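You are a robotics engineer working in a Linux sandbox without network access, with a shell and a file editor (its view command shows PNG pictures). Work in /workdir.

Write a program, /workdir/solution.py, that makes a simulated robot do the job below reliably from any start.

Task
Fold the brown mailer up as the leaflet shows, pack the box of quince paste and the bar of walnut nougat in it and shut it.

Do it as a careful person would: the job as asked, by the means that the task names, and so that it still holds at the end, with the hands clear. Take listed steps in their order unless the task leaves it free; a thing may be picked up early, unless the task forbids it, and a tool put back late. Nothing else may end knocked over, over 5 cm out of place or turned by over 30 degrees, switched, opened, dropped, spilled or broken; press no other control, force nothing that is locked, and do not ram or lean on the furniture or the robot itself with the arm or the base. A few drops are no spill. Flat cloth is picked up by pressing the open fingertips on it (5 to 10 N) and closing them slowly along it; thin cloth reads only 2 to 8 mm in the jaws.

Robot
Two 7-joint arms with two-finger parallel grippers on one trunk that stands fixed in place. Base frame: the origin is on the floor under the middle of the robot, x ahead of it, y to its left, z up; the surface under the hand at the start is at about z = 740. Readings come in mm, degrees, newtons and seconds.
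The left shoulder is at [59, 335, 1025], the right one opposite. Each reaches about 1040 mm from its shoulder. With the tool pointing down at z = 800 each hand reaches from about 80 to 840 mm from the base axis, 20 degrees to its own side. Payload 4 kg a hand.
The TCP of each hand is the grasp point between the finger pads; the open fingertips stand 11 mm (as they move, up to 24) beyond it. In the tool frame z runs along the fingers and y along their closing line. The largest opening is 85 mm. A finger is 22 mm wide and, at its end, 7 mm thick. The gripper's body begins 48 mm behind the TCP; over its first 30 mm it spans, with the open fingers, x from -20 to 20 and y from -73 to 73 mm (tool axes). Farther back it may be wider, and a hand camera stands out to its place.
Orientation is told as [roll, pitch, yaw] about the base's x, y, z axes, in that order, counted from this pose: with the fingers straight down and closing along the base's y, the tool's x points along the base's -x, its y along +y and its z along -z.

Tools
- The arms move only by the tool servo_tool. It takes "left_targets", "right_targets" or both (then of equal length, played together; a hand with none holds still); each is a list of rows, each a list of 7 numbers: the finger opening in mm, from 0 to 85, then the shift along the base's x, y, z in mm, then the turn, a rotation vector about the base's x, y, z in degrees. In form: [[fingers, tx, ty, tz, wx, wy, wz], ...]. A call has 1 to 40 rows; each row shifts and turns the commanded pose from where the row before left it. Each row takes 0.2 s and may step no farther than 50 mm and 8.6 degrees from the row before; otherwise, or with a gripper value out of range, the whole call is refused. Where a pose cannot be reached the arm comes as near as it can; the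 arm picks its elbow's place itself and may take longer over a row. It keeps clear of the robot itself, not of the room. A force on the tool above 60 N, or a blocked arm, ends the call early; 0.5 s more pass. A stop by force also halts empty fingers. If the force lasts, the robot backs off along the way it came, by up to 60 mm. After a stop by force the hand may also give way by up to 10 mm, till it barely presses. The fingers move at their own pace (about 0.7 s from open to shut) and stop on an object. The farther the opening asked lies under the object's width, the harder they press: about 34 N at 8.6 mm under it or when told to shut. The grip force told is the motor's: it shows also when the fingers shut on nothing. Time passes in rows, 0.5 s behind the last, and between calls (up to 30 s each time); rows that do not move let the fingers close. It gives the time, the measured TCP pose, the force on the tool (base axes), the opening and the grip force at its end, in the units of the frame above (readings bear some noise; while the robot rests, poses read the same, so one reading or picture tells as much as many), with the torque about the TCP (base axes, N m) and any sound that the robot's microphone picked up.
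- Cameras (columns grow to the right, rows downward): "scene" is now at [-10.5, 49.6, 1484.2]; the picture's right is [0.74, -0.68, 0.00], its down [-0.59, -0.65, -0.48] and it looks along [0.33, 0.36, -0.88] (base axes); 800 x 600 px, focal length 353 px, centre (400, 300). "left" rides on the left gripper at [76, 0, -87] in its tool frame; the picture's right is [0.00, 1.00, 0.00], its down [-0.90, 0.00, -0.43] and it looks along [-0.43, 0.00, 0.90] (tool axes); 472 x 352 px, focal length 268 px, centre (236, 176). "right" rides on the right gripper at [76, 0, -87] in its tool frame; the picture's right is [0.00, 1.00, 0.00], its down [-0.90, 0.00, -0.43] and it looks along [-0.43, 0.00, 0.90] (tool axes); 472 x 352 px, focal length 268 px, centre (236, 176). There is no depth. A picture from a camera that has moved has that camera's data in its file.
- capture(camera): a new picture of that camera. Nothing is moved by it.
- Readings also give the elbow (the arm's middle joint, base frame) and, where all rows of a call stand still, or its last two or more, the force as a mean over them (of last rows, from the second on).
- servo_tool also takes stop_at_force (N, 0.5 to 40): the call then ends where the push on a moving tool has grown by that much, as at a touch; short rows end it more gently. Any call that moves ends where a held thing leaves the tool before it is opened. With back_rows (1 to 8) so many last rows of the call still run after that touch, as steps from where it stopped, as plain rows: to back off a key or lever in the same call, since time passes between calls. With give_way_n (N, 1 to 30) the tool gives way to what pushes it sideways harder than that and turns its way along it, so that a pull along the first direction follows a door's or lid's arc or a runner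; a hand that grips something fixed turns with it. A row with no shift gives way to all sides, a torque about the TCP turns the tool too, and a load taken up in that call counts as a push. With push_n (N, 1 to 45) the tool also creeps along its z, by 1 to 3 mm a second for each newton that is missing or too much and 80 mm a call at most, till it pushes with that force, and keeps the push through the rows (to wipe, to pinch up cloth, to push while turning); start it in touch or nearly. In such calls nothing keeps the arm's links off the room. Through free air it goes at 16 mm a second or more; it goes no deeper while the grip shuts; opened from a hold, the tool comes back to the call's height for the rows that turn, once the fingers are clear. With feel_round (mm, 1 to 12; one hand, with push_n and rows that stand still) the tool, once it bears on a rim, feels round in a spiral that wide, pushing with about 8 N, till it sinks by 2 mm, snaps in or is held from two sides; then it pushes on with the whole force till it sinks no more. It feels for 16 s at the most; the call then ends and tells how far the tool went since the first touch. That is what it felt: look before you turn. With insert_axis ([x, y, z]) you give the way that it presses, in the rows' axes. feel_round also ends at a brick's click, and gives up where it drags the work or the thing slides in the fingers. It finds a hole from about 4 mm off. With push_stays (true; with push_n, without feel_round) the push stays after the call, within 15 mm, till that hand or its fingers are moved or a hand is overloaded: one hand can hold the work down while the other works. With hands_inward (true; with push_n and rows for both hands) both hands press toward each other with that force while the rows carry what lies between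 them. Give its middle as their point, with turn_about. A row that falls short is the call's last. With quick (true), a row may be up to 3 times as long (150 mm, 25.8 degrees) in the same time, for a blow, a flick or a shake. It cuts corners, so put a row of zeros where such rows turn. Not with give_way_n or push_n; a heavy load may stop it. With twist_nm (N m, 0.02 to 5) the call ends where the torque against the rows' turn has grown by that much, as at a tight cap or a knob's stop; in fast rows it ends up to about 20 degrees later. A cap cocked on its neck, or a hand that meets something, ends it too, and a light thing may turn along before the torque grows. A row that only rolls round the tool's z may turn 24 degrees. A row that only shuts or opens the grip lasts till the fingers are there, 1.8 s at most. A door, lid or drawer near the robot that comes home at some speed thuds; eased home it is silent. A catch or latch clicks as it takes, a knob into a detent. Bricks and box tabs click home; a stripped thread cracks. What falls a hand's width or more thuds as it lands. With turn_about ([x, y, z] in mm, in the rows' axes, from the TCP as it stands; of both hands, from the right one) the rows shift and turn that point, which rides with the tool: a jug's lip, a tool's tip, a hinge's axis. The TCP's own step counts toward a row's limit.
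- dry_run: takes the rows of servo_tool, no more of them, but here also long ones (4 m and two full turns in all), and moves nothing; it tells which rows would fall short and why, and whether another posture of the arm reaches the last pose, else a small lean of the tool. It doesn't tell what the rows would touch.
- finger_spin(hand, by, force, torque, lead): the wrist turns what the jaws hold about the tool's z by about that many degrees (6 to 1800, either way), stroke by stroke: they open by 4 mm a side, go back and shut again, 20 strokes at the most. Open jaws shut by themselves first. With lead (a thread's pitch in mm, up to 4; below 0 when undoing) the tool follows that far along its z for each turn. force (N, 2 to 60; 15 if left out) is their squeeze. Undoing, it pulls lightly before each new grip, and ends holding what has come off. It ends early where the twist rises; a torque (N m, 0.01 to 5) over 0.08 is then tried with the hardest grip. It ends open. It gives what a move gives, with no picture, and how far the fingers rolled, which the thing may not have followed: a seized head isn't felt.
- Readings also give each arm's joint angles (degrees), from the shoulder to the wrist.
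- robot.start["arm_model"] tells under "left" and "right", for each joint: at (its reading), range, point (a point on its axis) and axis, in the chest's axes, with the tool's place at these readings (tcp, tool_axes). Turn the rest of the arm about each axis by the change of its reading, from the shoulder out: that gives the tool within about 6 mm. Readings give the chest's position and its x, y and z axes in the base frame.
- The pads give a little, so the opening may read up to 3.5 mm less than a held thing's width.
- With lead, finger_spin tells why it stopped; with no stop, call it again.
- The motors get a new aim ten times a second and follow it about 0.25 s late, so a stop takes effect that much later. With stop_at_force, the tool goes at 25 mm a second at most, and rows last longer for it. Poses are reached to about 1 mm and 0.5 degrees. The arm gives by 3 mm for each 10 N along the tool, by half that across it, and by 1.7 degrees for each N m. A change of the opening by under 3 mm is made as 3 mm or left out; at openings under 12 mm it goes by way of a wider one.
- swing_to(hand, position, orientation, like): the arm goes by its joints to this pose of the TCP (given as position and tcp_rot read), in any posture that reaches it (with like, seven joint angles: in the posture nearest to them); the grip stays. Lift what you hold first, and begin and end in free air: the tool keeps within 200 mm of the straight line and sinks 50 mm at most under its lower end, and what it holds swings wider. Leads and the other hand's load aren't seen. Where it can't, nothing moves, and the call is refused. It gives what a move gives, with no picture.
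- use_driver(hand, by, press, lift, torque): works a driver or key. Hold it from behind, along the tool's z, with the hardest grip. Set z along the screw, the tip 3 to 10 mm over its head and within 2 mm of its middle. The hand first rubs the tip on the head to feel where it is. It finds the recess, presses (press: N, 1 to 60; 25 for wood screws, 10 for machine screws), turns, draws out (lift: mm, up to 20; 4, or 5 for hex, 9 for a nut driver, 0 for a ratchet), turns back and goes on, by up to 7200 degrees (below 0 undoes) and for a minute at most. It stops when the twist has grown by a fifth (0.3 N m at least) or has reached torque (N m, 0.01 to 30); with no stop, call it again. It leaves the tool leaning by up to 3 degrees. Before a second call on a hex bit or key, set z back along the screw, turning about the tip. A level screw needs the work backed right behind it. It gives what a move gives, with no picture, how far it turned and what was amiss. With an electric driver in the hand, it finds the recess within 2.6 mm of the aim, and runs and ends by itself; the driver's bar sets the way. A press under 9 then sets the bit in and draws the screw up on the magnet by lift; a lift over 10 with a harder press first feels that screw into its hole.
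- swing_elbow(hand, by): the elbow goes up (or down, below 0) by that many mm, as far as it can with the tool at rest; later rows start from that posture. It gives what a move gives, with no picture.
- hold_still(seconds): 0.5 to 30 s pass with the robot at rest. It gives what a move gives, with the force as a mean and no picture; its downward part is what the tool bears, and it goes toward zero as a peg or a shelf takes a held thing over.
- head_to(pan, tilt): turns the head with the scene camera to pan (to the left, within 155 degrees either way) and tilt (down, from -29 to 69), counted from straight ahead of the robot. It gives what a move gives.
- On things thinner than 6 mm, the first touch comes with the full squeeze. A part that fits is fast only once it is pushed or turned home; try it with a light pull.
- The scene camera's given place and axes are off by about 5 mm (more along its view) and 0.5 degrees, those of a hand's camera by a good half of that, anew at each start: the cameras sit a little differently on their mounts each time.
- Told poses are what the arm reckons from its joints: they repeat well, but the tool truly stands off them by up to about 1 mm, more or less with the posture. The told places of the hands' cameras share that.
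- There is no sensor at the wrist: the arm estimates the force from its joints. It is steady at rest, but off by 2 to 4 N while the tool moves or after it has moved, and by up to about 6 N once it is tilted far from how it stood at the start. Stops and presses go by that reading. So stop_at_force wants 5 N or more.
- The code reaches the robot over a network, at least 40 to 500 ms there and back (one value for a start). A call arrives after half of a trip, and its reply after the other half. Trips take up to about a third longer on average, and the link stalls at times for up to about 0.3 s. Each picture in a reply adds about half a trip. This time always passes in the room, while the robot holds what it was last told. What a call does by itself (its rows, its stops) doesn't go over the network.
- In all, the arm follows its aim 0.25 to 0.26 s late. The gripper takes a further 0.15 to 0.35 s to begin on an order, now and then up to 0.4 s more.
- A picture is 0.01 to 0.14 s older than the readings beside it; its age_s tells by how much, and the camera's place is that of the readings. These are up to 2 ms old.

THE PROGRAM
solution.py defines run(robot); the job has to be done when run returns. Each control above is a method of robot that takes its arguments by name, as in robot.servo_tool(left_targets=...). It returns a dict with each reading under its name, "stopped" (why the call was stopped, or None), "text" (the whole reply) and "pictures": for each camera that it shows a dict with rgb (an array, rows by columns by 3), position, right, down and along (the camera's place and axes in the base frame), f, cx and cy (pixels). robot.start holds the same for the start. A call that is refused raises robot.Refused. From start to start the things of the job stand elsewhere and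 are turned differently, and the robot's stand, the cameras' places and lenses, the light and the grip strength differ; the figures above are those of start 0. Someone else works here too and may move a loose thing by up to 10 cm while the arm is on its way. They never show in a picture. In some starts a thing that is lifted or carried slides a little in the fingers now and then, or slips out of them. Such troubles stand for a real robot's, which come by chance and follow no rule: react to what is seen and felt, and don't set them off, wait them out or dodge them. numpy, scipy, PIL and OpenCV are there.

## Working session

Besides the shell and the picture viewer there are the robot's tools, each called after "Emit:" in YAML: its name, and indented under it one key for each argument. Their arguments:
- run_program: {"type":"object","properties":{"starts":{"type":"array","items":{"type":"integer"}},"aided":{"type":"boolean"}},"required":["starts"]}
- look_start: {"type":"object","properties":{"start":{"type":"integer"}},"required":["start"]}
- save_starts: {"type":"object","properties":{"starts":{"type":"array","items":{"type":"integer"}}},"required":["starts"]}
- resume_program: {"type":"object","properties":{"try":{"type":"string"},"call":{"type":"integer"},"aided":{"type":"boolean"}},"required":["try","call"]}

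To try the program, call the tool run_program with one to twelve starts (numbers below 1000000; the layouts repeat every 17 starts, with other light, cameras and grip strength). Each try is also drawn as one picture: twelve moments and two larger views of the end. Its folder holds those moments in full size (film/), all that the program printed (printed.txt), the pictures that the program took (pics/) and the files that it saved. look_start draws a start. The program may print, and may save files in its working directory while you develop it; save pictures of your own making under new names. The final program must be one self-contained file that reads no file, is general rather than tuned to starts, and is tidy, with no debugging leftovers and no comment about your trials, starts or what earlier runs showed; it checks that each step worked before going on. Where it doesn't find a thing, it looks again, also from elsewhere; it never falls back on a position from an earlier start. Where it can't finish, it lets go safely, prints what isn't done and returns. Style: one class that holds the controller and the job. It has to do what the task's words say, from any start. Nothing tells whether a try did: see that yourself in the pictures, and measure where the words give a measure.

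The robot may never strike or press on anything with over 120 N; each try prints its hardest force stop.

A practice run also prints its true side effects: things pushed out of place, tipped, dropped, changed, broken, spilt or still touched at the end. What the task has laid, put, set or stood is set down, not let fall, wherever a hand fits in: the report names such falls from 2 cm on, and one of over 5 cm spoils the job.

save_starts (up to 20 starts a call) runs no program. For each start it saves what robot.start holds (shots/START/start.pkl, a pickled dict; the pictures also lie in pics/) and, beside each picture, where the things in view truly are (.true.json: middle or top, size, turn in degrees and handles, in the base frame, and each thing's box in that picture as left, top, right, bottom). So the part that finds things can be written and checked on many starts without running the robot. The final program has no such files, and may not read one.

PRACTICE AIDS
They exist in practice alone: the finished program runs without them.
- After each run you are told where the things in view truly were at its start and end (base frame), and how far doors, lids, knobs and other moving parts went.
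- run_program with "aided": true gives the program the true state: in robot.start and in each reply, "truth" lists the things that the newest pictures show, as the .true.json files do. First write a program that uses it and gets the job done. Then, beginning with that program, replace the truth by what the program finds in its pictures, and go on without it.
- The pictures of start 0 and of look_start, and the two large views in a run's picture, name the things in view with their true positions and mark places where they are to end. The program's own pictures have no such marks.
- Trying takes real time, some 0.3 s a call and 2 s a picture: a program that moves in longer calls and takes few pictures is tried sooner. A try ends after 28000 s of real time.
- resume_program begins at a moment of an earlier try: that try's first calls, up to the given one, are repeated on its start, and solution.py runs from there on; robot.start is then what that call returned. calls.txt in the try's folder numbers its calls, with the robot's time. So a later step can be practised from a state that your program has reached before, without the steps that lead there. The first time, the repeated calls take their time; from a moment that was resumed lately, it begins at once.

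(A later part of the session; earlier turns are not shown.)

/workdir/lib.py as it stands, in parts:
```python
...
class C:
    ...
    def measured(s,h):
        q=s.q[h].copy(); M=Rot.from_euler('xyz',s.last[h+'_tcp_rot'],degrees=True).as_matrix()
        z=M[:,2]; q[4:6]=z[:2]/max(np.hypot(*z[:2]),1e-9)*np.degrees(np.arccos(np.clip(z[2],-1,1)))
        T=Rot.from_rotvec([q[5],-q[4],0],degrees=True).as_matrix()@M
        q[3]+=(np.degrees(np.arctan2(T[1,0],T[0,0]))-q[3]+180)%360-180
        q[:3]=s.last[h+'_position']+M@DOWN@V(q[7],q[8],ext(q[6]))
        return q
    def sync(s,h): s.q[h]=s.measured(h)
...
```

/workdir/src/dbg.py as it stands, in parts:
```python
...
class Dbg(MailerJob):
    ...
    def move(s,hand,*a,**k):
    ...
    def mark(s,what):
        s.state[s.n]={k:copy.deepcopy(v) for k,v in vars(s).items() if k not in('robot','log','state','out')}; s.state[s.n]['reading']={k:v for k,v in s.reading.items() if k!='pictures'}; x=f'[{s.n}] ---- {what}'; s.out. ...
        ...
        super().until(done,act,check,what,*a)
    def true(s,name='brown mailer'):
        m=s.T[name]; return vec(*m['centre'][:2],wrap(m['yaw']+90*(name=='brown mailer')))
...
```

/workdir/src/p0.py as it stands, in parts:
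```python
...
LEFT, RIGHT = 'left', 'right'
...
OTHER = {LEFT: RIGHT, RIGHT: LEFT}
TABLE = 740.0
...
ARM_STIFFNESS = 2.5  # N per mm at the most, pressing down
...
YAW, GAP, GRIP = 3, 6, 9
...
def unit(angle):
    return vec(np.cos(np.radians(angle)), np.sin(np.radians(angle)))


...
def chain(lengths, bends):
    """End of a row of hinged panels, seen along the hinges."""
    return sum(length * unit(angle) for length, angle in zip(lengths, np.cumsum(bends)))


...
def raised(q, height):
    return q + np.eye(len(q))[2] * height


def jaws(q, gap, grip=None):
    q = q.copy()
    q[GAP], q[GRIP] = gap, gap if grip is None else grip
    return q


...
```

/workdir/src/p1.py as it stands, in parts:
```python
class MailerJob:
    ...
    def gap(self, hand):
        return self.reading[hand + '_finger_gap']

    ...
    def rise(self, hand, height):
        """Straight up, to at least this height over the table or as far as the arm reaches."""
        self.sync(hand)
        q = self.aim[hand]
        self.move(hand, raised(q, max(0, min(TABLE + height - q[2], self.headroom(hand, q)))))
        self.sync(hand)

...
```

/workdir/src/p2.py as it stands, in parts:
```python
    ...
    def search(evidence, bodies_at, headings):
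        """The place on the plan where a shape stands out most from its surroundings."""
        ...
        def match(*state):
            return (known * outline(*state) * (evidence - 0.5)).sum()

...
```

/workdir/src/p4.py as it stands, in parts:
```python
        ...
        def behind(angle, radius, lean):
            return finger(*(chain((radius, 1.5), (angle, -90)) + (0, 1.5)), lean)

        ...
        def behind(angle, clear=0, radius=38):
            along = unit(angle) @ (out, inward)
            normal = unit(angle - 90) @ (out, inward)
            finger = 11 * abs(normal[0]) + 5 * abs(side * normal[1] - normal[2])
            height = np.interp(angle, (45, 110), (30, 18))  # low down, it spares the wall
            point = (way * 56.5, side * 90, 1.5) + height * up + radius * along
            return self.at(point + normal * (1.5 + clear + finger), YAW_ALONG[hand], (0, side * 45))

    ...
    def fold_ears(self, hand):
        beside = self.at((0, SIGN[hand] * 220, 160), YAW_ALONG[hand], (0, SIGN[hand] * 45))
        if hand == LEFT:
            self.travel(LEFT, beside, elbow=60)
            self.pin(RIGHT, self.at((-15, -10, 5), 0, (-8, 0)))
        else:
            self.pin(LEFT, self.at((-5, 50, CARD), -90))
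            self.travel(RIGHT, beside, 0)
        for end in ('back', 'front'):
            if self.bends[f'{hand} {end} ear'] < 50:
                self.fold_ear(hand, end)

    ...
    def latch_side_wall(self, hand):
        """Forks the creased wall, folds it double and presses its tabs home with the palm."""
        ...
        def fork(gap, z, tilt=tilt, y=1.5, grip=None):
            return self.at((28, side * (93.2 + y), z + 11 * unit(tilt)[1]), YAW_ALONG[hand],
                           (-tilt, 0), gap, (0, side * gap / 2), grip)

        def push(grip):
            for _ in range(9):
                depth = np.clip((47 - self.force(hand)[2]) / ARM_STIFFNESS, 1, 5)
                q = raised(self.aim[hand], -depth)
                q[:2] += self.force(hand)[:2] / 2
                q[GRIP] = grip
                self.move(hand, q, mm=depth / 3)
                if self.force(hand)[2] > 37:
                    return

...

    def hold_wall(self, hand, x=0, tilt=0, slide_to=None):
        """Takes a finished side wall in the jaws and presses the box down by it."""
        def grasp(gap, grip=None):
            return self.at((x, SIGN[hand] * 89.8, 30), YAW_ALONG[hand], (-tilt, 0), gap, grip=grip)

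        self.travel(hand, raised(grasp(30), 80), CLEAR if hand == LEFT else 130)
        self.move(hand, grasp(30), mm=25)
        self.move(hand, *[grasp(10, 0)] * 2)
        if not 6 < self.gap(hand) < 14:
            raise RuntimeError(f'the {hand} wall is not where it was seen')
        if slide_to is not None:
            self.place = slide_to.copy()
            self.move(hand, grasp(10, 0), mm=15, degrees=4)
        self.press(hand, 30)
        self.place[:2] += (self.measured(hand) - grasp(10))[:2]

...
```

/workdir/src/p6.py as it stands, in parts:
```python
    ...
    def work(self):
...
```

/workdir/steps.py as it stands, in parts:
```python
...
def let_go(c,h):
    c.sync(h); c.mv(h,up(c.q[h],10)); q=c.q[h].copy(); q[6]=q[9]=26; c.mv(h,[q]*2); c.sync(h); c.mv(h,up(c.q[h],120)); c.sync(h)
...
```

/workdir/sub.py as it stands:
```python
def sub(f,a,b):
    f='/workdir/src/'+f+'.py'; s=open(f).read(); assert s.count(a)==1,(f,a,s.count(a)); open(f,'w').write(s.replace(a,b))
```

```bash
cd /workdir; cat > w32.py <<'E'
import glob,re,sys
for d in sorted(x for a in sys.argv[1:] for x in glob.glob(f'runs/{a}*/moves.txt')):
    cur=None; out={}
    for l in open(d):
        m=re.match(r'\[(\d+)\] latch_side_wall:(\d+) ([lr])\(([-\d.,]+)\) F\(([-\d,]+)\) g([\d.]+)/([\d.]+)',l)
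        if not m: continue
        h=m[3]; z=float(m[4].split(',')[2])
        if z>27: continue
        T=re.search(h+r'T(\d+)',l); I=re.search(h+r'I(\d+)',l)
        if not T: continue
        o=out.setdefault(h,[])
        if o and o[-1][-1]: continue
        o.append((int(m[5].split(',')[2]),float(m[6]),float(m[7]),int(T[1]),int(I[1]),'click' in l))
    for h,o in out.items():
        k=next(i for i,x in enumerate(o) if x[1]<11.5 or i==len(o)-1)
        print(d[5:-10],h,f'T{o[0][3]} g{o[k][1]}/{o[k][2]:.0f}:',' '.join(f"{x[0]}{'o' if x[2]<1.5 else 'H' if x[2]>o[k][2]+6 else ''}:{x[3]}/{x[3]+x[4]-170}" for x in o[k:k+11]),'CLICK'*o[-1][-1])
E
python w32.py 09[6-9] 10
```

```text
096_start3 r T52 g10.0/3: 2:59/9 9:59/9 16:60/9 24:65/9 30:67/9 35:71/9 44:77/9 41o:84/10 CLICK
096_start3 l T82 g9.6/21: 20:82/11 CLICK
096_start4 r T51 g9.7/6: 5:59/9 14:60/9 21:66/10 27:72/10 32:79/11 39:84/10 CLICK
096_start4 l T50 g9.2/15: 7:60/10 7:60/10 14:60/10 24:61/10 31:76/10 39:85/10 CLICK
097_start0 r T56 g10.5/6: 5:56/8 11:59/9 17:63/10 23:68/10 30:72/10 36:79/10 39:90/10 39:90/10 39o:93/11 45o:93/10 
097_start0 l T80 g9.5/11: 17:80/10 CLICK
097_start2 r T49 g9.2/5: 4:60/10 10:61/10 17:64/10 22:81/11 CLICK
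097_start2 l T71 g9.5/21: 27:73/10 25o:94/11 CLICK
097_start5 r T53 g9.2/16: 0:59/9 0:59/9 9:60/10 17:60/10 25:61/10 32:63/10 39:66/10 36o:70/7 37:73/10 36o:84/11 CLICK
097_start5 l T71 g9.2/24: 22:70/10 19o:92/10 CLICK
097_start8 r T73 g10.1/13: 36:76/10 34o:85/10 CLICK
097_start8 l T84 g21.4/23: 41:84/-4 
098_start8 l T43 g10.5/7: 4:58/9 13:61/10 18:80/10 CLICK
099_start5 r T51 g9.2/13: -1:59/9 8:60/10 15:61/10 22:64/10 27:80/10 CLICK
099_start5 l T99 g9.6/18: -2:80/10 CLICK
099_start8 r T99 g9.8/9: 1:70/10 9:74/10 13:79/10 19:81/11 CLICK
099_start8 l T93 g9.4/14: -1:70/10 6:71/11 16:72/10 21:81/11 CLICK
100_start1 r T99 g9.2/7: -1:70/10 6:70/10 13:72/10 18:75/10 24:80/10 CLICK
100_start1 l T99 g10.4/12: 50:70/9 46o:95/10 CLICK
100_start6 r T48 g9.2/22: 4:59/9 4:59/9 13:60/10 20:60/10 27:60/9 33:61/10 40:62/9 40o:69/5 44H:71/11 41o:82/10 CLICK
100_start6 l T99 g9.2/19: 7:71/10 -2:80/9 CLICK
100_start7 r T46 g9.2/12: 4:59/9 4:59/9 11:60/10 17:60/9 24:61/10 30:64/10 38:68/10 41o:70/8 44H:70/9 40o:81/10 CLICK
100_start7 l T99 g9.2/30: 5:70/10 -2o:78/9 -2o:78/9 0:79/10 5:80/10 CLICK
100_start9 r T30 g9.5/6: 3:58/9 9:60/9 15:65/10 22:68/10 26:83/10 CLICK
100_start9 l T17 g9.2/23: 3:59/10 14:60/10 22:60/10 32:61/10 41:66/10 41o:94/10 CLICK
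101_start10 r T47 g10.9/25: 1:52/8 1o:51/4 1o:51/4 5:58/8 12:59/9 19:60/9 24:68/10 30:69/10 38:70/10 44o:71/9 15:69/10 CLICK
101_start10 l T18 g9.9/8: 2:58/9 12:68/10 12:68/10 19:81/11 CLICK
101_start11 r T53 g9.9/4: 3:58/9 10:58/8 15:59/8 22:68/9 28:69/9 36:70/9 38:92/10 38:92/10 38:92/10 38:92/10 38:92/10 
101_start11 l T16 g10.8/7: 3:57/8 12:58/8 20:62/10 25:81/10 CLICK
101_start12 r T54 g9.7/7: 1:58/9 9:59/9 16:60/9 23:61/9 29:67/10 35:68/10 41:69/10 45o:70/9 45H:70/10 45o:70/7 44H:86/10 CLICK
101_start12 l T17 g9.7/4: 3:59/9 3:59/9 11:60/9 19:65/9 30:87/11 30:87/11 38:92/10 38:92/10 38:92/10 47o:95/11 
101_start13 r T51 g10.3/4: 5:57/8 13:58/8 20:59/9 26:63/8 32:69/9 38:69/8 42o:70/9 13H:69/10 19H:68/10 26H:69/10 32H:70/10 CLICK
101_start13 l T39 g10.8/6: 20:57/7 26:69/8 36:70/9 45:70/9 43o:94/10 CLICK
104_start243 r T48 g10.1/7: 3:57/8 11:58/9 17:59/9 23:60/9 30:64/9 36:68/9 43:69/9 44o:70/8 10H:69/10 20H:69/10 26H:70/10 CLICK
104_start244 r T46 g10.3/6: 2:56/8 10:57/8 16:58/8 23:60/9 28:66/9 35:69/9 42:69/9 42o:70/8 45H:70/8 46o:70/7 48H:70/7 
104_start245 r T98 g9.2/13: -1:70/10 7:70/10 13:70/10 18:78/10 25:81/11 CLICK
104_start247 r T50 g10.0/7: 4:57/8 11:58/8 18:59/9 24:60/9 30:68/10 37:69/10 42:70/10 44o:70/9 46H:70/9 43o:70/9 48H:70/9 
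104_start248 r T21 g11.1/10: 9:56/8 15:56/8 22:57/8 30:58/8 36:60/9 41:67/9 44:70/6 12H:66/10 20H:66/10 24H:66/10 32H:67/10 
```

```bash
cd /workdir; cp -r src src_103; grep -n "def latch_side_wall" -A48 src/p4.py | grep -n note; python - <<'E'
from sub import sub
sub('p4',"""        def behind(outer, lean=25, gap=56, back=0):
            y, z = chain((52, 1.5), (outer, -90)) + (0, 1.5) + back * unit(outer - lean)""","""        def behind(outer, lean=25, gap=56, back=0, height=52):
            y, z = chain((height, 1.5), (outer, -90)) + (0, 1.5) + back * unit(outer - lean)""")
sub('p4',"""        self.move(hand, behind(91, 12, 46), fork(35, 53, 0), mm=5, jaw=4, degrees=4)
        self.move(hand, fork(33, 46, 10), fork(38, 25, 15), fork(38, 8, 15), mm=5, jaw=4, degrees=5)
""","""        # Pressed close to the top, the wall bends at the outer of its two creases.
        self.move(hand, behind(91, 32, 36, height=55), behind(91, 42, 24, height=56), jaw=4)
        self.move(hand, behind(91, 20, 21, height=55), fork(20, 54, 0), mm=3, degrees=4, jaw=4)
        self.move(hand, fork(28, 44, 8), mm=5, jaw=4, degrees=5)
        self.move(hand, fork(36, 25, 15), fork(38, 8, 15), mm=5, jaw=4, degrees=5)
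""")
E
cat > ex/la.py <<'E'
def job(c):
    c.place=c.true()+(1,-0.5,0); c.aim[LEFT][YAW]=-90; c.aim[LEFT]=jaws(c.aim[LEFT],19.4); c.sync(LEFT)
    c.latch_side_wall(RIGHT)
E
cat > ex/rw.py <<'E'
class Stop(Exception): pass
def stop(*a): raise Stop
Dbg.check_side_wall=stop
def job(c):
    try: c.work()
    except Stop: pass
QUIET=True
E
python - <<'E'
s=open('/workdir/src/dbg.py').read()
s=s.replace("    def true(s,name","    def latch_side_wall(s,h): s.mark('latch '+h); super().latch_side_wall(h)\n    def true(s,name")
open('/workdir/src/dbg.py','w').write(s)
E
./mk la
```

```text
(no output)
```

Emit:
resume_program:
  try: "104_start244"
  call: 191
  aided: true

```text
start 244: the program ran to its end; ended at 665 s after 27 calls; force stops 0; side effects: gift tray was pushed out of place; picture: runs/105_start244/film.png
truly, at the start (base frame, mm): brown mailer middle [498.0, 579.0, 741.0], turned -61.0 degrees; box of quince paste middle [417.0, 257.0, 753.0], turned -15.0 degrees; brown mailer inside top [502.0, 581.0, 743.0], turned -61.0 degrees; bar of walnut nougat middle [540.0, 239.0, 753.0], turned -4.0 degrees; brown mailer front wall middle [421.0, 535.0, 741.0], turned to 0.0 degrees (shut 90.0, open 0.0); brown mailer back wall middle [576.0, 623.0, 741.0], turned to -0.0 degrees (shut 90.0, open 0.0); brown mailer right outer wall middle [560.0, 469.0, 741.0], turned to -0.0 degrees (shut 90.0, open 0.0); brown mailer left outer wall middle [436.0, 689.0, 741.0], turned to -0.0 degrees (shut 90.0, open 0.0); brown mailer right front ear middle [478.0, 436.0, 741.0], turned to -0.0 degrees (shut 90.0, open 0.0); brown mailer left front ear middle [365.0, 636.0, 741.0], turned to -0.0 degrees (shut 90.0, open 0.0); brown mailer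 right back ear middle [631.0, 522.0, 741.0], turned to 0.0 degrees (shut 90.0, open 0.0); brown mailer left back ear middle [518.0, 722.0, 741.0], turned to 0.0 degrees (shut 90.0, open 0.0); brown mailer right wall top middle [577.0, 438.0, 741.0], turned to 0.0 degrees (shut 90.0, open 0.0); brown mailer left wall top middle [419.0, 720.0, 741.0], turned to 0.0 degrees (shut 90.0, open 0.0); brown mailer lid middle [652.0, 665.0, 741.0], turned to -0.0 degrees (shut 90.0, open 0.0); brown mailer right inner wall middle [595.0, 407.0, 741.0], turned to 0.0 degrees (shut 90.0, open 0.0)
truly, at the end (base frame, mm): brown mailer middle [411.0, 250.0, 741.0], turned -91.0 degrees; box of quince paste middle [727.0, 3.0, 753.0], turned -6.0 degrees; brown mailer inside top [415.0, 250.0, 743.0], turned -91.0 degrees; bar of walnut nougat middle [851.0, 2.0, 753.0], turned 5.0 degrees; brown mailer right lid wing middle [490.0, 142.0, 857.0], turned to 0.0 degrees (shut 90.0, open 0.0); brown mailer right wall top middle [409.0, 160.0, 807.0], turned to 86.6 degrees (shut 90.0, open 0.0); brown mailer left lid wing middle [495.0, 354.0, 857.0], turned to -1.4 degrees (shut 90.0, open 0.0); brown mailer right inner wall middle [409.0, 164.0, 775.0], turned to 92.7 degrees (shut 90.0, open 0.0); brown mailer right outer wall middle [409.0, 157.0, 774.0], turned to 89.6 degrees (shut 90.0, open 0.0); brown mailer right back ear middle [442.0, 159.0, 774.0], turned to 89.5 degrees (shut 90.0, open 0.0); brown mailer lid middle [492.0, 248.0, 857.0], turned to -20.4 degrees (shut 90.0, open 0.0); brown mailer right front ear middle [376.0, 161.0, 774.0], turned to 89.5 degrees (shut 90.0, open 0.0); brown mailer tuck flap middle [524.0, 248.0, 934.0], turned to 1.1 degrees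 (shut 90.0, open 0.0); brown mailer back wall middle [469.0, 249.0, 774.0], turned to 87.4 degrees (shut 90.0, open 0.0); brown mailer left back ear middle [447.0, 345.0, 774.0], turned to 77.1 degrees (shut 90.0, open 0.0); brown mailer front wall middle [353.0, 252.0, 774.0], turned to 87.7 degrees (shut 90.0, open 0.0)
truly, parts that move: brown mailer front wall turns from 90 (shut) to 0 (open) degrees: 0 at the start, 0 to 149.3 on the way, 87.7 at the end; brown mailer back wall turns from 90 (shut) to 0 (open) degrees: -0 at the start, -0 to 143.2 on the way, 87.4 at the end; brown mailer right outer wall turns from 90 (shut) to 0 (open) degrees: -0 at the start, -0 to 98.3 on the way, 89.6 at the end; brown mailer left outer wall turns from 90 (shut) to 0 (open) degrees: -0 at the start, -0 to 0.7 on the way, 0.5 at the end; brown mailer right front ear turns from 90 (shut) to 0 (open) degrees: -0 at the start, -34 to 158.2 on the way, 89.5 at the end; brown mailer left front ear turns from 90 (shut) to 0 (open) degrees: -0 at the start, -34 to 157 on the way, 78.6 at the end; brown mailer right back ear turns from 90 (shut) to 0 (open) degrees: 0 at the start, -16.2 to 150.7 on the way, 89.5 at the end; brown mailer left back ear turns from 90 (shut) to 0 (open) degrees: 0 at the start, -16.2 to 148.5 on the way, 77.1 at the end
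```

```bash
cd /workdir; cat > last.sh <<'E'
#!/bin/bash
cat $(ls -dt /workdir/runs/*/ | head -1)moves.txt | sed 's/latch_side_wall/latch/; s/ [lr][bf]e[0-9]*//g; s/ L-[0-9]*//; s/ | d([^)]*)/ |/' | uniq | cut -c1-${1:-130}
E
chmod +x last.sh; ./last.sh
```

```text
[0] ---- latch right
[1] latch:1041 r(27.8,-136.5,30.4) F(2,3,0) g55.9/0.1 | B92 rO64 rT24 rI22
[2] latch:1043 r(28.4,-94.1,54.2) F(1,1,1) g56.2/0.9 | rO89 rT45 rI39
[3] latch:1045 r(28.0,-93.8,59.3) F(1,2,3) g24.7/1.8 | rO88 rT42 rI35
[4] latch:1046 r(28.2,-93.0,64.7) F(-1,-0,14) g20.5/2.1 | rO90 rT65 rI44
[5] latch:1047 r(27.8,-94.7,46.1) F(1,1,2) g28.5/0.7 | B91 rO90 rT66 rI77
[6] latch:1048 r(27.6,-95.6,11.1) F(1,-1,-0) g39.1/1.0 | B91 rO90 rT66 rI89
[7] latch:1050 r(27.4,-94.4,10.1) F(1,3,-2) g14.4/0.9 | B91 rO90 rT65 rI111
[8] latch:1051 r(27.4,-95.0,21.1) F(2,1,-0) g14.4/0.4 | B91 rO90 rT64 rI113
[9] latch:1052 r(27.4,-93.9,19.9) F(2,3,0) g9.1/22.2 | B91 rO90 rT64 rI116
[10] latch:1056 r(27.3,-93.8,19.9) F(-1,-2,10) g9.1/22.4 | B91 rO90 rT64 rI116
[11] latch:1056 r(27.3,-93.8,19.8) F(-1,-2,15) g9.1/22.6 | B91 rO90 rT64 rI116
[12] latch:1056 r(27.4,-93.8,19.8) F(-1,-3,23) g9.5/23.1 | B91 rO90 rT64 rI116
[13] latch:1056 r(27.4,-93.7,19.2) F(-2,-3,31) g9.5/22.5 | B91 rO90 rT65 rI115
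[14] latch:1056 r(27.4,-93.6,18.9) F(-0,-2,36) g9.5/22.1 | B91 rO90 rT66 rI114
[15] latch:1056 r(27.4,-93.8,18.6) F(-2,-3,43) g9.5/22.8 | B91 rO90 rT68 rI112
[16] latch:1056 r(25.4,-92.3,15.9) F(-2,-2,42) g13.3/0.0 | B91 rO90 rT70 rI107
[18] latch:1059 l(3.3,98.8,170.2) F(1,1,-1) g19.4/0.1 | B82 F82 rO90 rT69 rI107
[19] latch:1056 r(26.3,-93.2,16.6) F(-1,-4,10) g9.5/21.7 | B82 F82 rO90 rT69 rI111
[20] latch:1056 r(26.4,-93.2,16.6) F(-1,-3,17) g9.5/21.5 | B82 F82 rO90 rT70 rI110
[21] latch:1056 r(26.5,-93.2,16.6) F(-0,-3,23) g9.5/20.8 | B82 F82 rO90 rT70 rI110
[22] latch:1056 r(26.7,-93.2,16.5) F(-2,-4,31) g9.5/21.2 | B82 F82 rO90 rT70 rI110
[23] latch:1056 r(26.8,-93.2,16.2) F(-1,-4,38) g9.5/21.7 | B82 F82 rO90 rT72 rI108
[24] latch:1056 r(25.2,-91.6,13.4) F(1,2,38) g13.7/0.9 | B83 F83 rO90 rT82 rI98 heard: click, click
[25] latch:1059 l(2.5,98.0,170.1) F(1,1,-2) g19.4/0.2 | B84 F84 rO90 rT84 rI96
[26] latch:1063 r(28.9,-104.5,31.7) F(1,1,-0) g30.4/0.0 | B87 F88 rO90 rT87 rI93
[27] latch:1064 r(28.0,-104.6,130.5) F(1,1,-1) g30.4/0.0 | B87 F88 rO90 rT87 rI93
[27] ---- end
```

```bash
cd /workdir; cp src_103/p4.py src/p4.py; python - <<'E'
import re
s=open('src/p4.py').read()
a=s.index("        def push(grip):"); b=s.index("    def hold_wall")
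s=s[:a]+'''        def push(grip, force):
            for _ in range(9):
                depth = np.clip((force + 8 - self.force(hand)[2]) / ARM_STIFFNESS, 1, 5)
                q = raised(self.aim[hand], -depth)
                q[:2] += self.force(hand)[:2] / 2
                q[GRIP] = grip
                self.move(hand, q, mm=depth / 3)
                if self.force(hand)[2] > force:
                    break
            return self.measured(hand)[2] - TABLE - 11 * unit(tilt)[1]

        self.move(hand, raised(behind(50, back=70), 50), behind(36, 15, back=70), behind(36, 15),
                  mm=20)
        self.move(hand, *map(behind, (46, 55, 65, 75, 83, 91)), mm=6)
        self.move(hand, behind(91, 12, 46), fork(35, 53, 0), mm=5, jaw=4, degrees=4)
        self.move(hand, fork(33, 46, 10), fork(38, 25, 15), fork(38, 8, 15), mm=5, jaw=4, degrees=5)
        self.clicked = False
        self.move(hand, fork(26, 7, 15), fork(26, 15), mm=3, jaw=2.5, degrees=4)
        z = push(26, 33)  # flattens the top of the fold, so that the tabs bear on the floor
        self.move(hand, fork(26, z + 2), fork(14, z + 2), mm=3, jaw=3)
        for force in (37, 40, 44, 47, 47):
            self.move(hand, *[fork(10, z + 2, grip=5)] * 4, mm=0.7)
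            if self.gap(hand) < 7:
                raise RuntimeError('the wall is not between the jaws')
            push(5, force)
            z = push(13, force)  # the jaws let the inner half slide
            self.move(hand, fork(13, z + 2), mm=5)
            if self.clicked:
                break
        if self.clicked:
            self.move(hand, fork(16, z + 2, y=4.5), fork(30, 25, y=12), mm=5)
        else:
            self.move(hand, fork(60, 25, y=12), fork(75, 60, y=25), mm=5, jaw=8)
        self.rise(hand, 130)

'''+s[b:]
s=s.replace('''        if hand == LEFT:
            self.let_go(RIGHT, 26)

    def check_side''','''        self.let_go(OTHER[hand], 26 if hand == LEFT else 0)

    def check_side''')
open('src/p4.py','w').write(s)
E
cat >> ex/la.py <<'E'
    c.let_go(LEFT,0)
E
./mk la
```

```text
(no output)
```

Emit:
resume_program:
  try: "104_start244"
  call: 191
  aided: true

```text
start 244: the program ran to its end; ended at 735 s after 68 calls; force stops 0; side effects: gift tray was pushed out of place; picture: runs/106_start244/film.png
truly, at the start (base frame, mm): brown mailer middle [498.0, 579.0, 741.0], turned -61.0 degrees; box of quince paste middle [417.0, 257.0, 753.0], turned -15.0 degrees; brown mailer inside top [502.0, 581.0, 743.0], turned -61.0 degrees; bar of walnut nougat middle [540.0, 239.0, 753.0], turned -4.0 degrees; brown mailer front wall middle [421.0, 535.0, 741.0], turned to 0.0 degrees (shut 90.0, open 0.0); brown mailer back wall middle [576.0, 623.0, 741.0], turned to -0.0 degrees (shut 90.0, open 0.0); brown mailer right outer wall middle [560.0, 469.0, 741.0], turned to -0.0 degrees (shut 90.0, open 0.0); brown mailer left outer wall middle [436.0, 689.0, 741.0], turned to -0.0 degrees (shut 90.0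, open 0.0); brown mailer right front ear middle [478.0, 436.0, 741.0], turned to -0.0 degrees (shut 90.0, open 0.0); brown mailer left front ear middle [365.0, 636.0, 741.0], turned to -0.0 degrees (shut 90.0, open 0.0); brown mailer right back ear middle [631.0, 522.0, 741.0], turned to 0.0 degrees (shut 90.0, open 0.0); brown mailer left back ear middle [518.0, 722.0, 741.0], turned to 0.0 degrees (shut 90.0, open 0.0); brown mailer right wall top middle [577.0, 438.0, 741.0], turned to 0.0 degrees (shut 90.0, open 0.0); brown mailer left wall top middle [419.0, 720.0, 741.0], turned to 0.0 degrees (shut 90.0, open 0.0); brown mailer lid middle [652.0, 665.0, 741.0], turned to -0.0 degrees (shut 90.0, open 0.0); brown mailer right inner wall middle [595.0, 407.0, 741.0], turned to 0.0 degrees (shut 90.0, open 0.0)
truly, at the end (base frame, mm): brown mailer middle [410.0, 249.0, 741.0], turned -92.0 degrees; box of quince paste middle [727.0, 3.0, 753.0], turned -6.0 degrees; brown mailer inside top [414.0, 249.0, 743.0], turned -92.0 degrees; bar of walnut nougat middle [851.0, 2.0, 753.0], turned 5.0 degrees; brown mailer right inner wall middle [406.0, 147.0, 808.0], turned to 71.8 degrees (shut 90.0, open 0.0); brown mailer right wall top middle [404.0, 116.0, 796.0], turned to 40.7 degrees (shut 90.0, open 0.0); brown mailer right back ear middle [452.0, 151.0, 780.0], turned to 76.6 degrees (shut 90.0, open 0.0); brown mailer right lid wing middle [525.0, 138.0, 841.0], turned to 0.0 degrees (shut 90.0, open 0.0); brown mailer right outer wall middle [405.0, 135.0, 767.0], turned to 52.0 degrees (shut 90.0, open 0.0); brown mailer right front ear middle [368.0, 157.0, 777.0], turned to 81.3 degrees (shut 90.0, open 0.0); brown mailer lid middle [529.0, 244.0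, 841.0], turned to -20.5 degrees (shut 90.0, open 0.0); brown mailer left lid wing middle [534.0, 350.0, 841.0], turned to -1.3 degrees (shut 90.0, open 0.0); brown mailer left back ear middle [460.0, 343.0, 780.0], turned to 75.6 degrees (shut 90.0, open 0.0); brown mailer left front ear middle [376.0, 346.0, 777.0], turned to 77.6 degrees (shut 90.0, open 0.0); brown mailer back wall middle [479.0, 246.0, 772.0], turned to 67.1 degrees (shut 90.0, open 0.0); brown mailer front wall middle [347.0, 251.0, 773.0], turned to 79.4 degrees (shut 90.0, open 0.0)
truly, parts that move: brown mailer front wall turns from 90 (shut) to 0 (open) degrees: 0 at the start, 0 to 92.4 on the way, 79.4 at the end; brown mailer back wall turns from 90 (shut) to 0 (open) degrees: -0 at the start, -0 to 92.3 on the way, 67.1 at the end; brown mailer right outer wall turns from 90 (shut) to 0 (open) degrees: -0 at the start, -0 to 90.4 on the way, 52 at the end; brown mailer left outer wall turns from 90 (shut) to 0 (open) degrees: -0 at the start, -0 to 0.9 on the way, 0.7 at the end; brown mailer right front ear turns from 90 (shut) to 0 (open) degrees: -0 at the start, -0 to 90 on the way, 81.3 at the end; brown mailer left front ear turns from 90 (shut) to 0 (open) degrees: -0 at the start, -0 to 79.8 on the way, 77.6 at the end; brown mailer right back ear turns from 90 (shut) to 0 (open) degrees: 0 at the start, 0 to 90 on the way, 76.6 at the end; brown mailer left back ear turns from 90 (shut) to 0 (open) degrees: 0 at the start, 0 to 78.4 on the way, 75.6 at the end
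```

```bash
cd /workdir; ./last.sh
```

```text
[0] ---- latch right
[1] latch:1042 r(27.8,-136.5,30.4) F(2,3,0) g55.9/0.1 | B92 F92 rO64 rI22
[2] latch:1044 r(28.4,-94.1,54.2) F(1,1,1) g56.2/0.9 | B92 rO89 rI39
[5] latch:1045 r(28.3,-93.9,55.0) F(-0,0,2) g33.8/1.9 | B92 rO90 rI80
[6] latch:1046 r(28.2,-94.8,11.8) F(-1,-0,2) g38.0/1.8 | B91 F91 rO90 rI107
[7] latch:1048 r(28.0,-94.7,21.7) F(2,2,-1) g25.5/0.6 | B91 F91 rO90 rI118
[8] latch:1049 r(28.5,-94.4,20.6) F(-2,-2,6) g25.8/1.5 | B91 F91 rO90 rI118
[9] latch:1049 r(28.2,-94.2,20.2) F(-2,-3,14) g25.8/1.8 | B91 F91 rO90 rI118
[10] latch:1049 r(28.0,-94.1,19.9) F(-2,-3,19) g26.2/2.2 | B91 F91 rO90 rI118
[11] latch:1049 r(27.8,-93.9,19.5) F(-1,-2,25) g26.2/2.5 | B91 F91 rO90 rI117
[12] latch:1049 r(27.6,-93.6,19.0) F(-1,-3,32) g27.0/3.9 | B91 F91 rO90 rI115
[13] latch:1049 r(27.5,-93.7,18.5) F(-0,-1,36) g27.0/3.9 | B91 F91 rO90 rI113
[14] latch:1050 r(28.5,-93.2,20.7) F(2,4,-1) g14.4/2.1 | B91 F91 rO90 rI124
[15] latch:1052 r(28.4,-93.7,20.5) F(1,4,-0) g9.1/14.6 | B91 F91 rO90 rI122
[16] latch:1055 r(28.4,-93.8,20.0) F(-2,0,7) g9.1/14.5 | B91 F91 rO90 rI121
[17] latch:1055 r(28.6,-93.6,19.9) F(-2,-2,15) g9.1/14.3 | B91 F91 rO90 rI120
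[18] latch:1055 r(28.6,-93.6,19.7) F(-2,-2,20) g9.1/14.6 | B91 F91 rO90 rI119
[19] latch:1055 r(28.6,-93.6,19.4) F(-1,-2,28) g9.1/15.1 | B91 F91 rO90 rI119
[20] latch:1055 r(28.8,-93.7,18.9) F(-2,-3,34) g9.5/15.1 | B91 F91 rO90 rI117
[21] latch:1055 r(28.4,-93.7,18.2) F(-0,-2,40) g9.5/15.0 | B91 F91 rO90 rI112
[22] latch:1056 r(26.7,-92.0,16.0) F(0,-2,39) g13.7/0.3 | B91 F91 rO90 rI106
[23] latch:1057 r(27.8,-93.7,19.2) F(1,1,-1) g13.7/0.4 | B91 F91 rO90 rI108
[24] latch:1052 r(28.4,-93.8,19.7) F(2,1,-1) g9.1/13.3 | B91 F91 rO90 rI113
[25] latch:1055 r(28.4,-94.0,19.0) F(-2,-3,7) g9.1/13.4 | B91 F91 rO90 rI113
[26] latch:1055 r(28.4,-94.0,19.0) F(-1,-2,14) g9.1/13.6 | B91 F91 rO90 rI113
[27] latch:1055 r(28.5,-93.9,18.7) F(-1,-3,21) g9.1/13.1 | B91 F91 rO90 rI113
[28] latch:1055 r(28.4,-93.9,18.3) F(-1,-4,27) g9.1/13.4 | B91 F91 rO90 rI113
[29] latch:1055 r(28.4,-94.0,18.0) F(0,-1,34) g9.5/12.9 | B91 F91 rO90 rI112
[30] latch:1055 r(28.3,-94.1,17.8) F(-1,-3,40) g9.5/13.1 | B91 F91 rO90 rI111
[31] latch:1056 r(26.6,-92.2,15.8) F(-1,-2,43) g13.3/0.1 | B91 F91 rO90 rI109
[32] latch:1057 r(28.9,-94.6,20.3) F(1,3,-1) g13.3/0.7 | B91 F91 rO90 rI109
[33] latch:1052 r(28.7,-94.4,20.6) F(2,2,-1) g9.1/14.3 | B91 F91 rO90 rI113
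[34] latch:1055 r(28.7,-94.4,20.0) F(-1,-1,6) g9.1/14.7 | B91 F91 rO90 rI113
[35] latch:1055 r(28.7,-94.5,19.9) F(-3,-3,14) g9.1/14.2 | B91 F91 rO90 rI113
[36] latch:1055 r(28.8,-94.1,19.3) F(-2,-2,20) g9.1/14.7 | B91 F91 rO90 rI113
[37] latch:1055 r(28.9,-94.1,18.8) F(-2,-2,28) g9.5/14.5 | B91 F91 rO90 rI112
[38] latch:1055 r(28.9,-94.1,18.4) F(-0,-1,33) g9.5/14.7 | B91 F91 rO90 rI112
[39] latch:1055 r(28.8,-94.1,17.9) F(-2,-3,42) g9.5/15.2 | B91 F91 rO90 rI111
[40] latch:1055 r(28.9,-94.2,17.8) F(-1,-2,46) g9.5/15.0 | B91 F91 rO90 rI111
[41] latch:1056 r(26.9,-92.8,15.7) F(-2,-2,46) g12.9/0.4 | B91 F91 rO90 rI109
[42] latch:1057 r(29.3,-94.6,21.7) F(2,1,-1) g12.5/0.2 | B91 F91 rO90 rI109
[43] latch:1052 r(29.1,-94.4,21.9) F(1,3,-0) g9.1/27.2 | B91 F91 rO90 rI112
[44] latch:1055 r(29.5,-94.5,20.3) F(-1,-2,5) g9.1/26.8 | B91 F91 rO90 rI112
[45] latch:1055 r(29.5,-94.5,20.3) F(-1,-2,12) g9.1/26.6 | B91 F91 rO90 rI112
[46] latch:1055 r(29.5,-94.5,20.2) F(-2,-4,20) g9.1/26.9 | B91 F91 rO90 rI112
[47] latch:1055 r(29.6,-94.4,20.1) F(-3,-4,27) g9.1/26.9 | B91 F91 rO90 rI112
[48] latch:1055 r(29.5,-94.4,19.5) F(-1,-2,32) g9.1/27.0 | B91 F91 rO90 rI112
[49] latch:1055 r(29.5,-94.5,19.0) F(0,-1,40) g9.5/27.4 | B91 F91 rO90 rI112
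[50] latch:1055 r(29.6,-94.7,19.0) F(-1,-3,46) g9.5/27.4 | B91 F91 rO90 rI111
[51] latch:1055 r(29.6,-94.7,18.7) F(-1,-2,51) g9.5/28.2 | B91 F91 rO90 rI111
[52] latch:1056 r(26.7,-92.7,15.1) F(-1,-1,48) g13.3/0.6 | B91 F91 rO90 rI108
[53] latch:1057 r(29.3,-95.0,22.8) F(1,1,-2) g13.3/0.0 | B91 F91 rO90 rI109
[54] latch:1052 r(29.2,-94.8,22.7) F(1,1,-2) g9.1/15.3 | B91 F91 rO90 rI112
[55] latch:1055 r(29.1,-94.7,21.5) F(-2,-2,6) g9.1/15.5 | B91 F91 rO90 rI112
[56] latch:1055 r(29.0,-94.7,21.4) F(-2,-3,11) g9.1/15.8 | B91 F91 rO90 rI112
[57] latch:1055 r(29.3,-94.7,20.9) F(-1,-2,17) g9.1/16.0 | B91 F91 rO90 rI112
[58] latch:1055 r(29.4,-94.8,19.5) F(-1,-1,22) g9.1/15.8 | B91 F91 rO90 rI112
[59] latch:1055 r(29.3,-94.8,18.9) F(-2,-3,29) g9.1/15.8 | B91 F91 rO90 rI112
[60] latch:1055 r(28.9,-94.7,18.4) F(-2,-2,35) g9.5/16.2 | B91 F91 rO90 rI111
[61] latch:1055 r(28.8,-94.7,17.9) F(-2,-4,43) g9.5/16.3 | B91 F91 rO90 rI111
[62] latch:1055 r(29.0,-94.6,17.4) F(-1,-3,49) g9.5/16.2 | B91 F91 rO90 rI110
[63] latch:1056 r(27.2,-93.2,15.3) F(1,0,50) g12.9/0.8 | B91 F91 rO90 rI108
[64] latch:1057 r(29.0,-94.5,23.8) F(1,-0,-1) g12.9/0.2 | B91 F91 rO90 rI109
[65] latch:1063 r(28.9,-118.9,73.4) F(2,1,-1) g75.6/0.0 | B91 rO66 rI72
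[66] latch:1064 r(29.1,-118.2,130.2) F(1,-0,-1) g75.6/0.1 | B91 rO53 rI72
[67] let_go:357 l(0.8,99.3,46.0) F(1,2,5) g21.3/0.1 | B91 F90 rI72
[68] let_go:360 l(-0.8,99.3,148.2) F(1,1,-0) g19.4/0.1 | B67 F79 rO52 rI72
[68] ---- end
```

```bash
cd /workdir; for d in runs/09[6-9]* runs/10[014]*; do echo -n "${d:5} "; grep "latch_side_wall.* r(" $d/moves.txt 2>/dev/null| awk '/click/{print; exit}' | grep -o " [BF][0-9][0-9]*" | tr -d '\n'; echo -n '; '; done; python - <<'E'
from sub import sub
sub('p4',"""        self.move(hand, fork(26, 7, 15), fork(26, 15), mm=3, jaw=2.5, degrees=4)
        z = push(26, 33)  # flattens the top of the fold, so that the tabs bear on the floor
        self.move(hand, fork(26, z + 2), fork(14, z + 2), mm=3, jaw=3)
        for force in (37, 40, 44, 47, 47):
            self.move(hand, *[fork(10, z + 2, grip=5)] * 4, mm=0.7)
            if self.gap(hand) < 7:
                raise RuntimeError('the wall is not between the jaws')
""","""        self.move(hand, fork(26, 6, 15), fork(14, 7, 15), mm=2, jaw=2.5)
        z = 12
        self.move(hand, fork(14, z + 2), mm=3, degrees=4)
        for force in (37, 40, 44, 47, 47):
            self.move(hand, *[fork(10, z + 2, grip=5)] * 4, mm=0.7)
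            if self.gap(hand) < 7:
                raise RuntimeError('the wall is not between the jaws')
            if hand == RIGHT:  # long walls that lean inward are in the way of the fold
                self.sync(LEFT)
                self.move(LEFT, raised(self.aim[LEFT], 4), mm=2)
""")
E
./mk la
```

```text
096_start3  B83 F83; 096_start4  B83 F88; 097_start0 ; 097_start2  B83 F84; 097_start5  B83 F83; 097_start8  B83 F83; 098_start8 ; 099_start5  B85 F86; 099_start8  B87 F88; 100_start1  B83 F83; 100_start6  B83 F83; 100_start7  B83 F83; 100_start9  B89 F91; 101_start10  B91 F91; 101_start11 ; 101_start12  B91 F91; 101_start13  B83 F88; 104_start243  B83 F83; 104_start244 ; 104_start245  B90; 104_start247 ; 104_start248 ; 
```

Emit:
resume_program:
  try: "104_start244"
  call: 191
  aided: true

```text
start 244: the program ran to its end; ended at 675 s after 35 calls; force stops 0; side effects: gift tray was pushed out of place; picture: runs/107_start244/film.png
truly, at the start (base frame, mm): brown mailer middle [498.0, 579.0, 741.0], turned -61.0 degrees; box of quince paste middle [417.0, 257.0, 753.0], turned -15.0 degrees; brown mailer inside top [502.0, 581.0, 743.0], turned -61.0 degrees; bar of walnut nougat middle [540.0, 239.0, 753.0], turned -4.0 degrees; brown mailer front wall middle [421.0, 535.0, 741.0], turned to 0.0 degrees (shut 90.0, open 0.0); brown mailer back wall middle [576.0, 623.0, 741.0], turned to -0.0 degrees (shut 90.0, open 0.0); brown mailer right outer wall middle [560.0, 469.0, 741.0], turned to -0.0 degrees (shut 90.0, open 0.0); brown mailer left outer wall middle [436.0, 689.0, 741.0], turned to -0.0 degrees (shut 90.0, open 0.0); brown mailer right front ear middle [478.0, 436.0, 741.0], turned to -0.0 degrees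 (shut 90.0, open 0.0); brown mailer left front ear middle [365.0, 636.0, 741.0], turned to -0.0 degrees (shut 90.0, open 0.0); brown mailer right back ear middle [631.0, 522.0, 741.0], turned to 0.0 degrees (shut 90.0, open 0.0); brown mailer left back ear middle [518.0, 722.0, 741.0], turned to 0.0 degrees (shut 90.0, open 0.0); brown mailer right wall top middle [577.0, 438.0, 741.0], turned to 0.0 degrees (shut 90.0, open 0.0); brown mailer left wall top middle [419.0, 720.0, 741.0], turned to 0.0 degrees (shut 90.0, open 0.0); brown mailer lid middle [652.0, 665.0, 741.0], turned to -0.0 degrees (shut 90.0, open 0.0); brown mailer right inner wall middle [595.0, 407.0, 741.0], turned to 0.0 degrees (shut 90.0, open 0.0)
truly, at the end (base frame, mm): brown mailer middle [409.0, 249.0, 741.0], turned -92.0 degrees; box of quince paste middle [727.0, 3.0, 753.0], turned -6.0 degrees; brown mailer inside top [413.0, 249.0, 743.0], turned -92.0 degrees; bar of walnut nougat middle [851.0, 2.0, 753.0], turned 5.0 degrees; brown mailer right lid wing middle [480.0, 140.0, 858.0], turned to 0.0 degrees (shut 90.0, open 0.0); brown mailer right wall top middle [406.0, 159.0, 806.0], turned to 93.0 degrees (shut 90.0, open 0.0); brown mailer left lid wing middle [490.0, 352.0, 858.0], turned to -1.4 degrees (shut 90.0, open 0.0); brown mailer lid middle [485.0, 246.0, 858.0], turned to -20.6 degrees (shut 90.0, open 0.0); brown mailer right outer wall middle [405.0, 156.0, 774.0], turned to 89.6 degrees (shut 90.0, open 0.0); brown mailer right inner wall middle [406.0, 163.0, 774.0], turned to 86.4 degrees (shut 90.0, open 0.0); brown mailer tuck flap middle [513.0, 245.0, 937.0], turned to 1.1 degrees (shut 90.0, open 0.0); brown mailer left back ear middle [445.0, 344.0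, 773.0], turned to 75.5 degrees (shut 90.0, open 0.0); brown mailer left front ear middle [382.0, 346.0, 772.0], turned to 77.0 degrees (shut 90.0, open 0.0); brown mailer back wall middle [466.0, 247.0, 774.0], turned to 90.3 degrees (shut 90.0, open 0.0); brown mailer front wall middle [353.0, 252.0, 774.0], turned to 90.5 degrees (shut 90.0, open 0.0); brown mailer left outer wall middle [415.0, 375.0, 742.0], turned to 0.6 degrees (shut 90.0, open 0.0)
truly, parts that move: brown mailer front wall turns from 90 (shut) to 0 (open) degrees: 0 at the start, 0 to 92.4 on the way, 90.5 at the end; brown mailer back wall turns from 90 (shut) to 0 (open) degrees: -0 at the start, -0 to 92.3 on the way, 90.3 at the end; brown mailer right outer wall turns from 90 (shut) to 0 (open) degrees: -0 at the start, -0 to 90.5 on the way, 89.6 at the end; brown mailer left outer wall turns from 90 (shut) to 0 (open) degrees: -0 at the start, -0 to 1.1 on the way, 0.6 at the end; brown mailer right front ear turns from 90 (shut) to 0 (open) degrees: -0 at the start, -0 to 90.2 on the way, 89.5 at the end; brown mailer left front ear turns from 90 (shut) to 0 (open) degrees: -0 at the start, -0 to 79.6 on the way, 77 at the end; brown mailer right back ear turns from 90 (shut) to 0 (open) degrees: 0 at the start, 0 to 90.2 on the way, 89.5 at the end; brown mailer left back ear turns from 90 (shut) to 0 (open) degrees: 0 at the start, 0 to 78.3 on the way, 75.5 at the end
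```

```bash
cd /workdir; ./last.sh | tail -n +6
```

```text
[8] latch:1048 r(28.2,-93.0,9.3) F(-0,2,-2) g14.8/3.9 | B91 F91 rO90 rI125
[10] latch:1050 r(29.0,-94.4,20.8) F(3,1,0) g14.1/1.9 | B91 F91 rO90 rI123
[11] latch:1052 r(28.7,-94.8,20.2) F(3,1,-0) g9.1/18.2 | B91 F91 rO90 rI122
[12] latch:1057 l(1.9,98.6,44.9) F(2,-0,13) g21.7/0.1 | B91 F91 rO90 rI121
[13] latch:1058 r(28.6,-94.9,20.0) F(-1,-2,7) g9.1/18.5 | B91 F91 rO90 rI121
[14] latch:1058 r(28.7,-94.9,19.9) F(-1,-4,15) g9.1/18.6 | B91 F91 rO90 rI120
[15] latch:1058 r(28.7,-94.8,19.8) F(-1,-3,22) g9.1/19.0 | B91 F91 rO90 rI120
[16] latch:1058 r(28.8,-94.8,19.4) F(-1,-3,28) g9.1/18.7 | B91 F91 rO90 rI119
[17] latch:1058 r(28.9,-94.8,19.0) F(-1,-1,35) g9.1/18.9 | B91 F91 rO90 rI118
[18] latch:1058 r(28.8,-94.9,18.3) F(-1,-2,40) g9.5/19.8 | B91 F91 rO90 rI113
[19] latch:1059 r(27.4,-93.1,16.2) F(-1,-1,38) g13.7/0.0 | B91 F91 rO90 rI107
[20] latch:1060 r(28.4,-94.5,19.4) F(1,-0,-0) g13.7/0.7 | B91 F91 rO90 rI108
[21] latch:1052 r(28.4,-94.9,19.2) F(3,-1,-0) g9.1/21.0 | B91 F91 rO90 rI113
[22] latch:1057 l(0.2,99.0,45.3) F(2,2,5) g21.3/0.0 | B91 F91 rO90 rI113
[23] latch:1058 r(28.2,-94.6,19.0) F(-1,-3,8) g9.1/20.5 | B91 F91 rO90 rI113
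[24] latch:1058 r(28.2,-94.5,19.0) F(-2,-2,16) g9.1/20.7 | B91 F91 rO90 rI113
[25] latch:1058 r(28.3,-94.5,18.9) F(-2,-3,22) g9.1/20.3 | B91 F91 rO90 rI113
[26] latch:1058 r(28.3,-94.5,18.8) F(-0,-2,28) g9.1/20.7 | B91 F91 rO90 rI113
[27] latch:1058 r(28.4,-94.3,18.6) F(-2,-3,35) g9.1/20.9 | B91 F91 rO90 rI112
[28] latch:1058 r(28.3,-94.2,18.2) F(-2,-3,42) g9.5/20.6 | B91 F91 rO90 rI111
[29] latch:1059 r(26.2,-92.9,13.8) F(0,2,37) g13.3/0.2 | B91 F91 rO90 rI86 heard: click, click
[30] latch:1059 r(26.5,-92.4,13.5) F(-1,-2,44) g13.7/0.9 | B91 F91 rO90 rI86
[31] latch:1060 r(28.9,-94.4,16.2) F(1,-1,-1) g13.7/0.8 | B91 F91 rO90 rI86
[32] latch:1064 r(29.0,-104.3,33.2) F(1,1,-2) g30.4/0.1 | B91 F91 rO90 rI86
[33] latch:1067 r(28.6,-104.3,130.9) F(1,1,-1) g30.4/0.0 | B91 rO90 rI86
[34] let_go:357 l(-0.6,99.0,47.2) F(0,1,1) g20.9/0.1 | B90 rO90 rI86
[35] let_go:360 l(-0.1,99.5,150.0) F(-2,2,0) g19.4/0.0 | B90 F90 rO90 rI86
[35] ---- end
```

```bash
cd /workdir; python - <<'E'
from sub import sub
sub('p4',"""        for force in (37, 40, 44, 47, 47):
            self.move(hand, *[fork(10, z + 2, grip=5)] * 4, mm=0.7)
""","""        for force in (38, 44, 49, 49):
            self.move(hand, *[fork(10, z + 2, grip=4.4)] * 4, mm=0.7)
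""")
sub('p4',"""            if hand == RIGHT:  # long walls that lean inward are in the way of the fold
                self.sync(LEFT)
                self.move(LEFT, raised(self.aim[LEFT], 4), mm=2)
            push(5, force)
            z = push(13, force)  # the jaws let the inner half slide
""","""            if hand == RIGHT:  # pressed together, the long walls would pinch the inner half
                self.move(LEFT, raised(self.aim[LEFT], 12), mm=3)
            push(7.6, force)  # a light grip keeps the tabs over their slots
            z = push(13, force)
""")
E
./mk la
```

```text
(no output)
```

Emit:
resume_program:
  try: "104_start244"
  call: 191
  aided: true

```text
start 244: the program ran to its end; ended at 655 s after 22 calls; force stops 0; side effects: gift tray was pushed out of place; picture: runs/108_start244/film.png
truly, at the start (base frame, mm): brown mailer middle [498.0, 579.0, 741.0], turned -61.0 degrees; box of quince paste middle [417.0, 257.0, 753.0], turned -15.0 degrees; brown mailer inside top [502.0, 581.0, 743.0], turned -61.0 degrees; bar of walnut nougat middle [540.0, 239.0, 753.0], turned -4.0 degrees; brown mailer front wall middle [421.0, 535.0, 741.0], turned to 0.0 degrees (shut 90.0, open 0.0); brown mailer back wall middle [576.0, 623.0, 741.0], turned to -0.0 degrees (shut 90.0, open 0.0); brown mailer right outer wall middle [560.0, 469.0, 741.0], turned to -0.0 degrees (shut 90.0, open 0.0); brown mailer left outer wall middle [436.0, 689.0, 741.0], turned to -0.0 degrees (shut 90.0, open 0.0); brown mailer right front ear middle [478.0, 436.0, 741.0], turned to -0.0 degrees (shut 90.0, open 0.0); brown mailer left front ear middle [365.0, 636.0, 741.0], turned to -0.0 degrees (shut 90.0, open 0.0);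 brown mailer right back ear middle [631.0, 522.0, 741.0], turned to 0.0 degrees (shut 90.0, open 0.0); brown mailer left back ear middle [518.0, 722.0, 741.0], turned to 0.0 degrees (shut 90.0, open 0.0); brown mailer right wall top middle [577.0, 438.0, 741.0], turned to 0.0 degrees (shut 90.0, open 0.0); brown mailer left wall top middle [419.0, 720.0, 741.0], turned to 0.0 degrees (shut 90.0, open 0.0); brown mailer lid middle [652.0, 665.0, 741.0], turned to -0.0 degrees (shut 90.0, open 0.0); brown mailer right inner wall middle [595.0, 407.0, 741.0], turned to 0.0 degrees (shut 90.0, open 0.0)
truly, at the end (base frame, mm): brown mailer middle [411.0, 248.0, 741.0], turned -92.0 degrees; box of quince paste middle [727.0, 3.0, 753.0], turned -6.0 degrees; brown mailer inside top [415.0, 248.0, 743.0], turned -92.0 degrees; bar of walnut nougat middle [851.0, 2.0, 753.0], turned 5.0 degrees; brown mailer right lid wing middle [482.0, 140.0, 858.0], turned to 0.0 degrees (shut 90.0, open 0.0); brown mailer right wall top middle [408.0, 158.0, 806.0], turned to 92.7 degrees (shut 90.0, open 0.0); brown mailer left lid wing middle [490.0, 352.0, 858.0], turned to -1.4 degrees (shut 90.0, open 0.0); brown mailer lid middle [486.0, 246.0, 858.0], turned to -20.7 degrees (shut 90.0, open 0.0); brown mailer right inner wall middle [408.0, 162.0, 774.0], turned to 86.6 degrees (shut 90.0, open 0.0); brown mailer right outer wall middle [408.0, 155.0, 774.0], turned to 89.6 degrees (shut 90.0, open 0.0); brown mailer tuck flap middle [514.0, 245.0, 937.0], turned to 1.1 degrees (shut 90.0, open 0.0); brown mailer left back ear middle [446.0, 345.0, 772.0], turned to 72.5 degrees (shut 90.0, open 0.0); brown mailer left front ear middle [382.0, 346.0, 772.0], turned to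 74.1 degrees (shut 90.0, open 0.0); brown mailer back wall middle [467.0, 246.0, 774.0], turned to 90.4 degrees (shut 90.0, open 0.0); brown mailer front wall middle [354.0, 250.0, 774.0], turned to 90.5 degrees (shut 90.0, open 0.0); brown mailer left outer wall middle [415.0, 374.0, 742.0], turned to 0.6 degrees (shut 90.0, open 0.0)
truly, parts that move: brown mailer front wall turns from 90 (shut) to 0 (open) degrees: 0 at the start, 0 to 92.4 on the way, 90.5 at the end; brown mailer back wall turns from 90 (shut) to 0 (open) degrees: -0 at the start, -0 to 92.3 on the way, 90.4 at the end; brown mailer right outer wall turns from 90 (shut) to 0 (open) degrees: -0 at the start, -0 to 90.5 on the way, 89.6 at the end; brown mailer left outer wall turns from 90 (shut) to 0 (open) degrees: -0 at the start, -0 to 0.8 on the way, 0.6 at the end; brown mailer right front ear turns from 90 (shut) to 0 (open) degrees: -0 at the start, -0 to 90.1 on the way, 89.5 at the end; brown mailer left front ear turns from 90 (shut) to 0 (open) degrees: -0 at the start, -0 to 79.9 on the way, 74.1 at the end; brown mailer right back ear turns from 90 (shut) to 0 (open) degrees: 0 at the start, 0 to 90.1 on the way, 89.5 at the end; brown mailer left back ear turns from 90 (shut) to 0 (open) degrees: 0 at the start, 0 to 78.5 on the way, 72.5 at the end
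```

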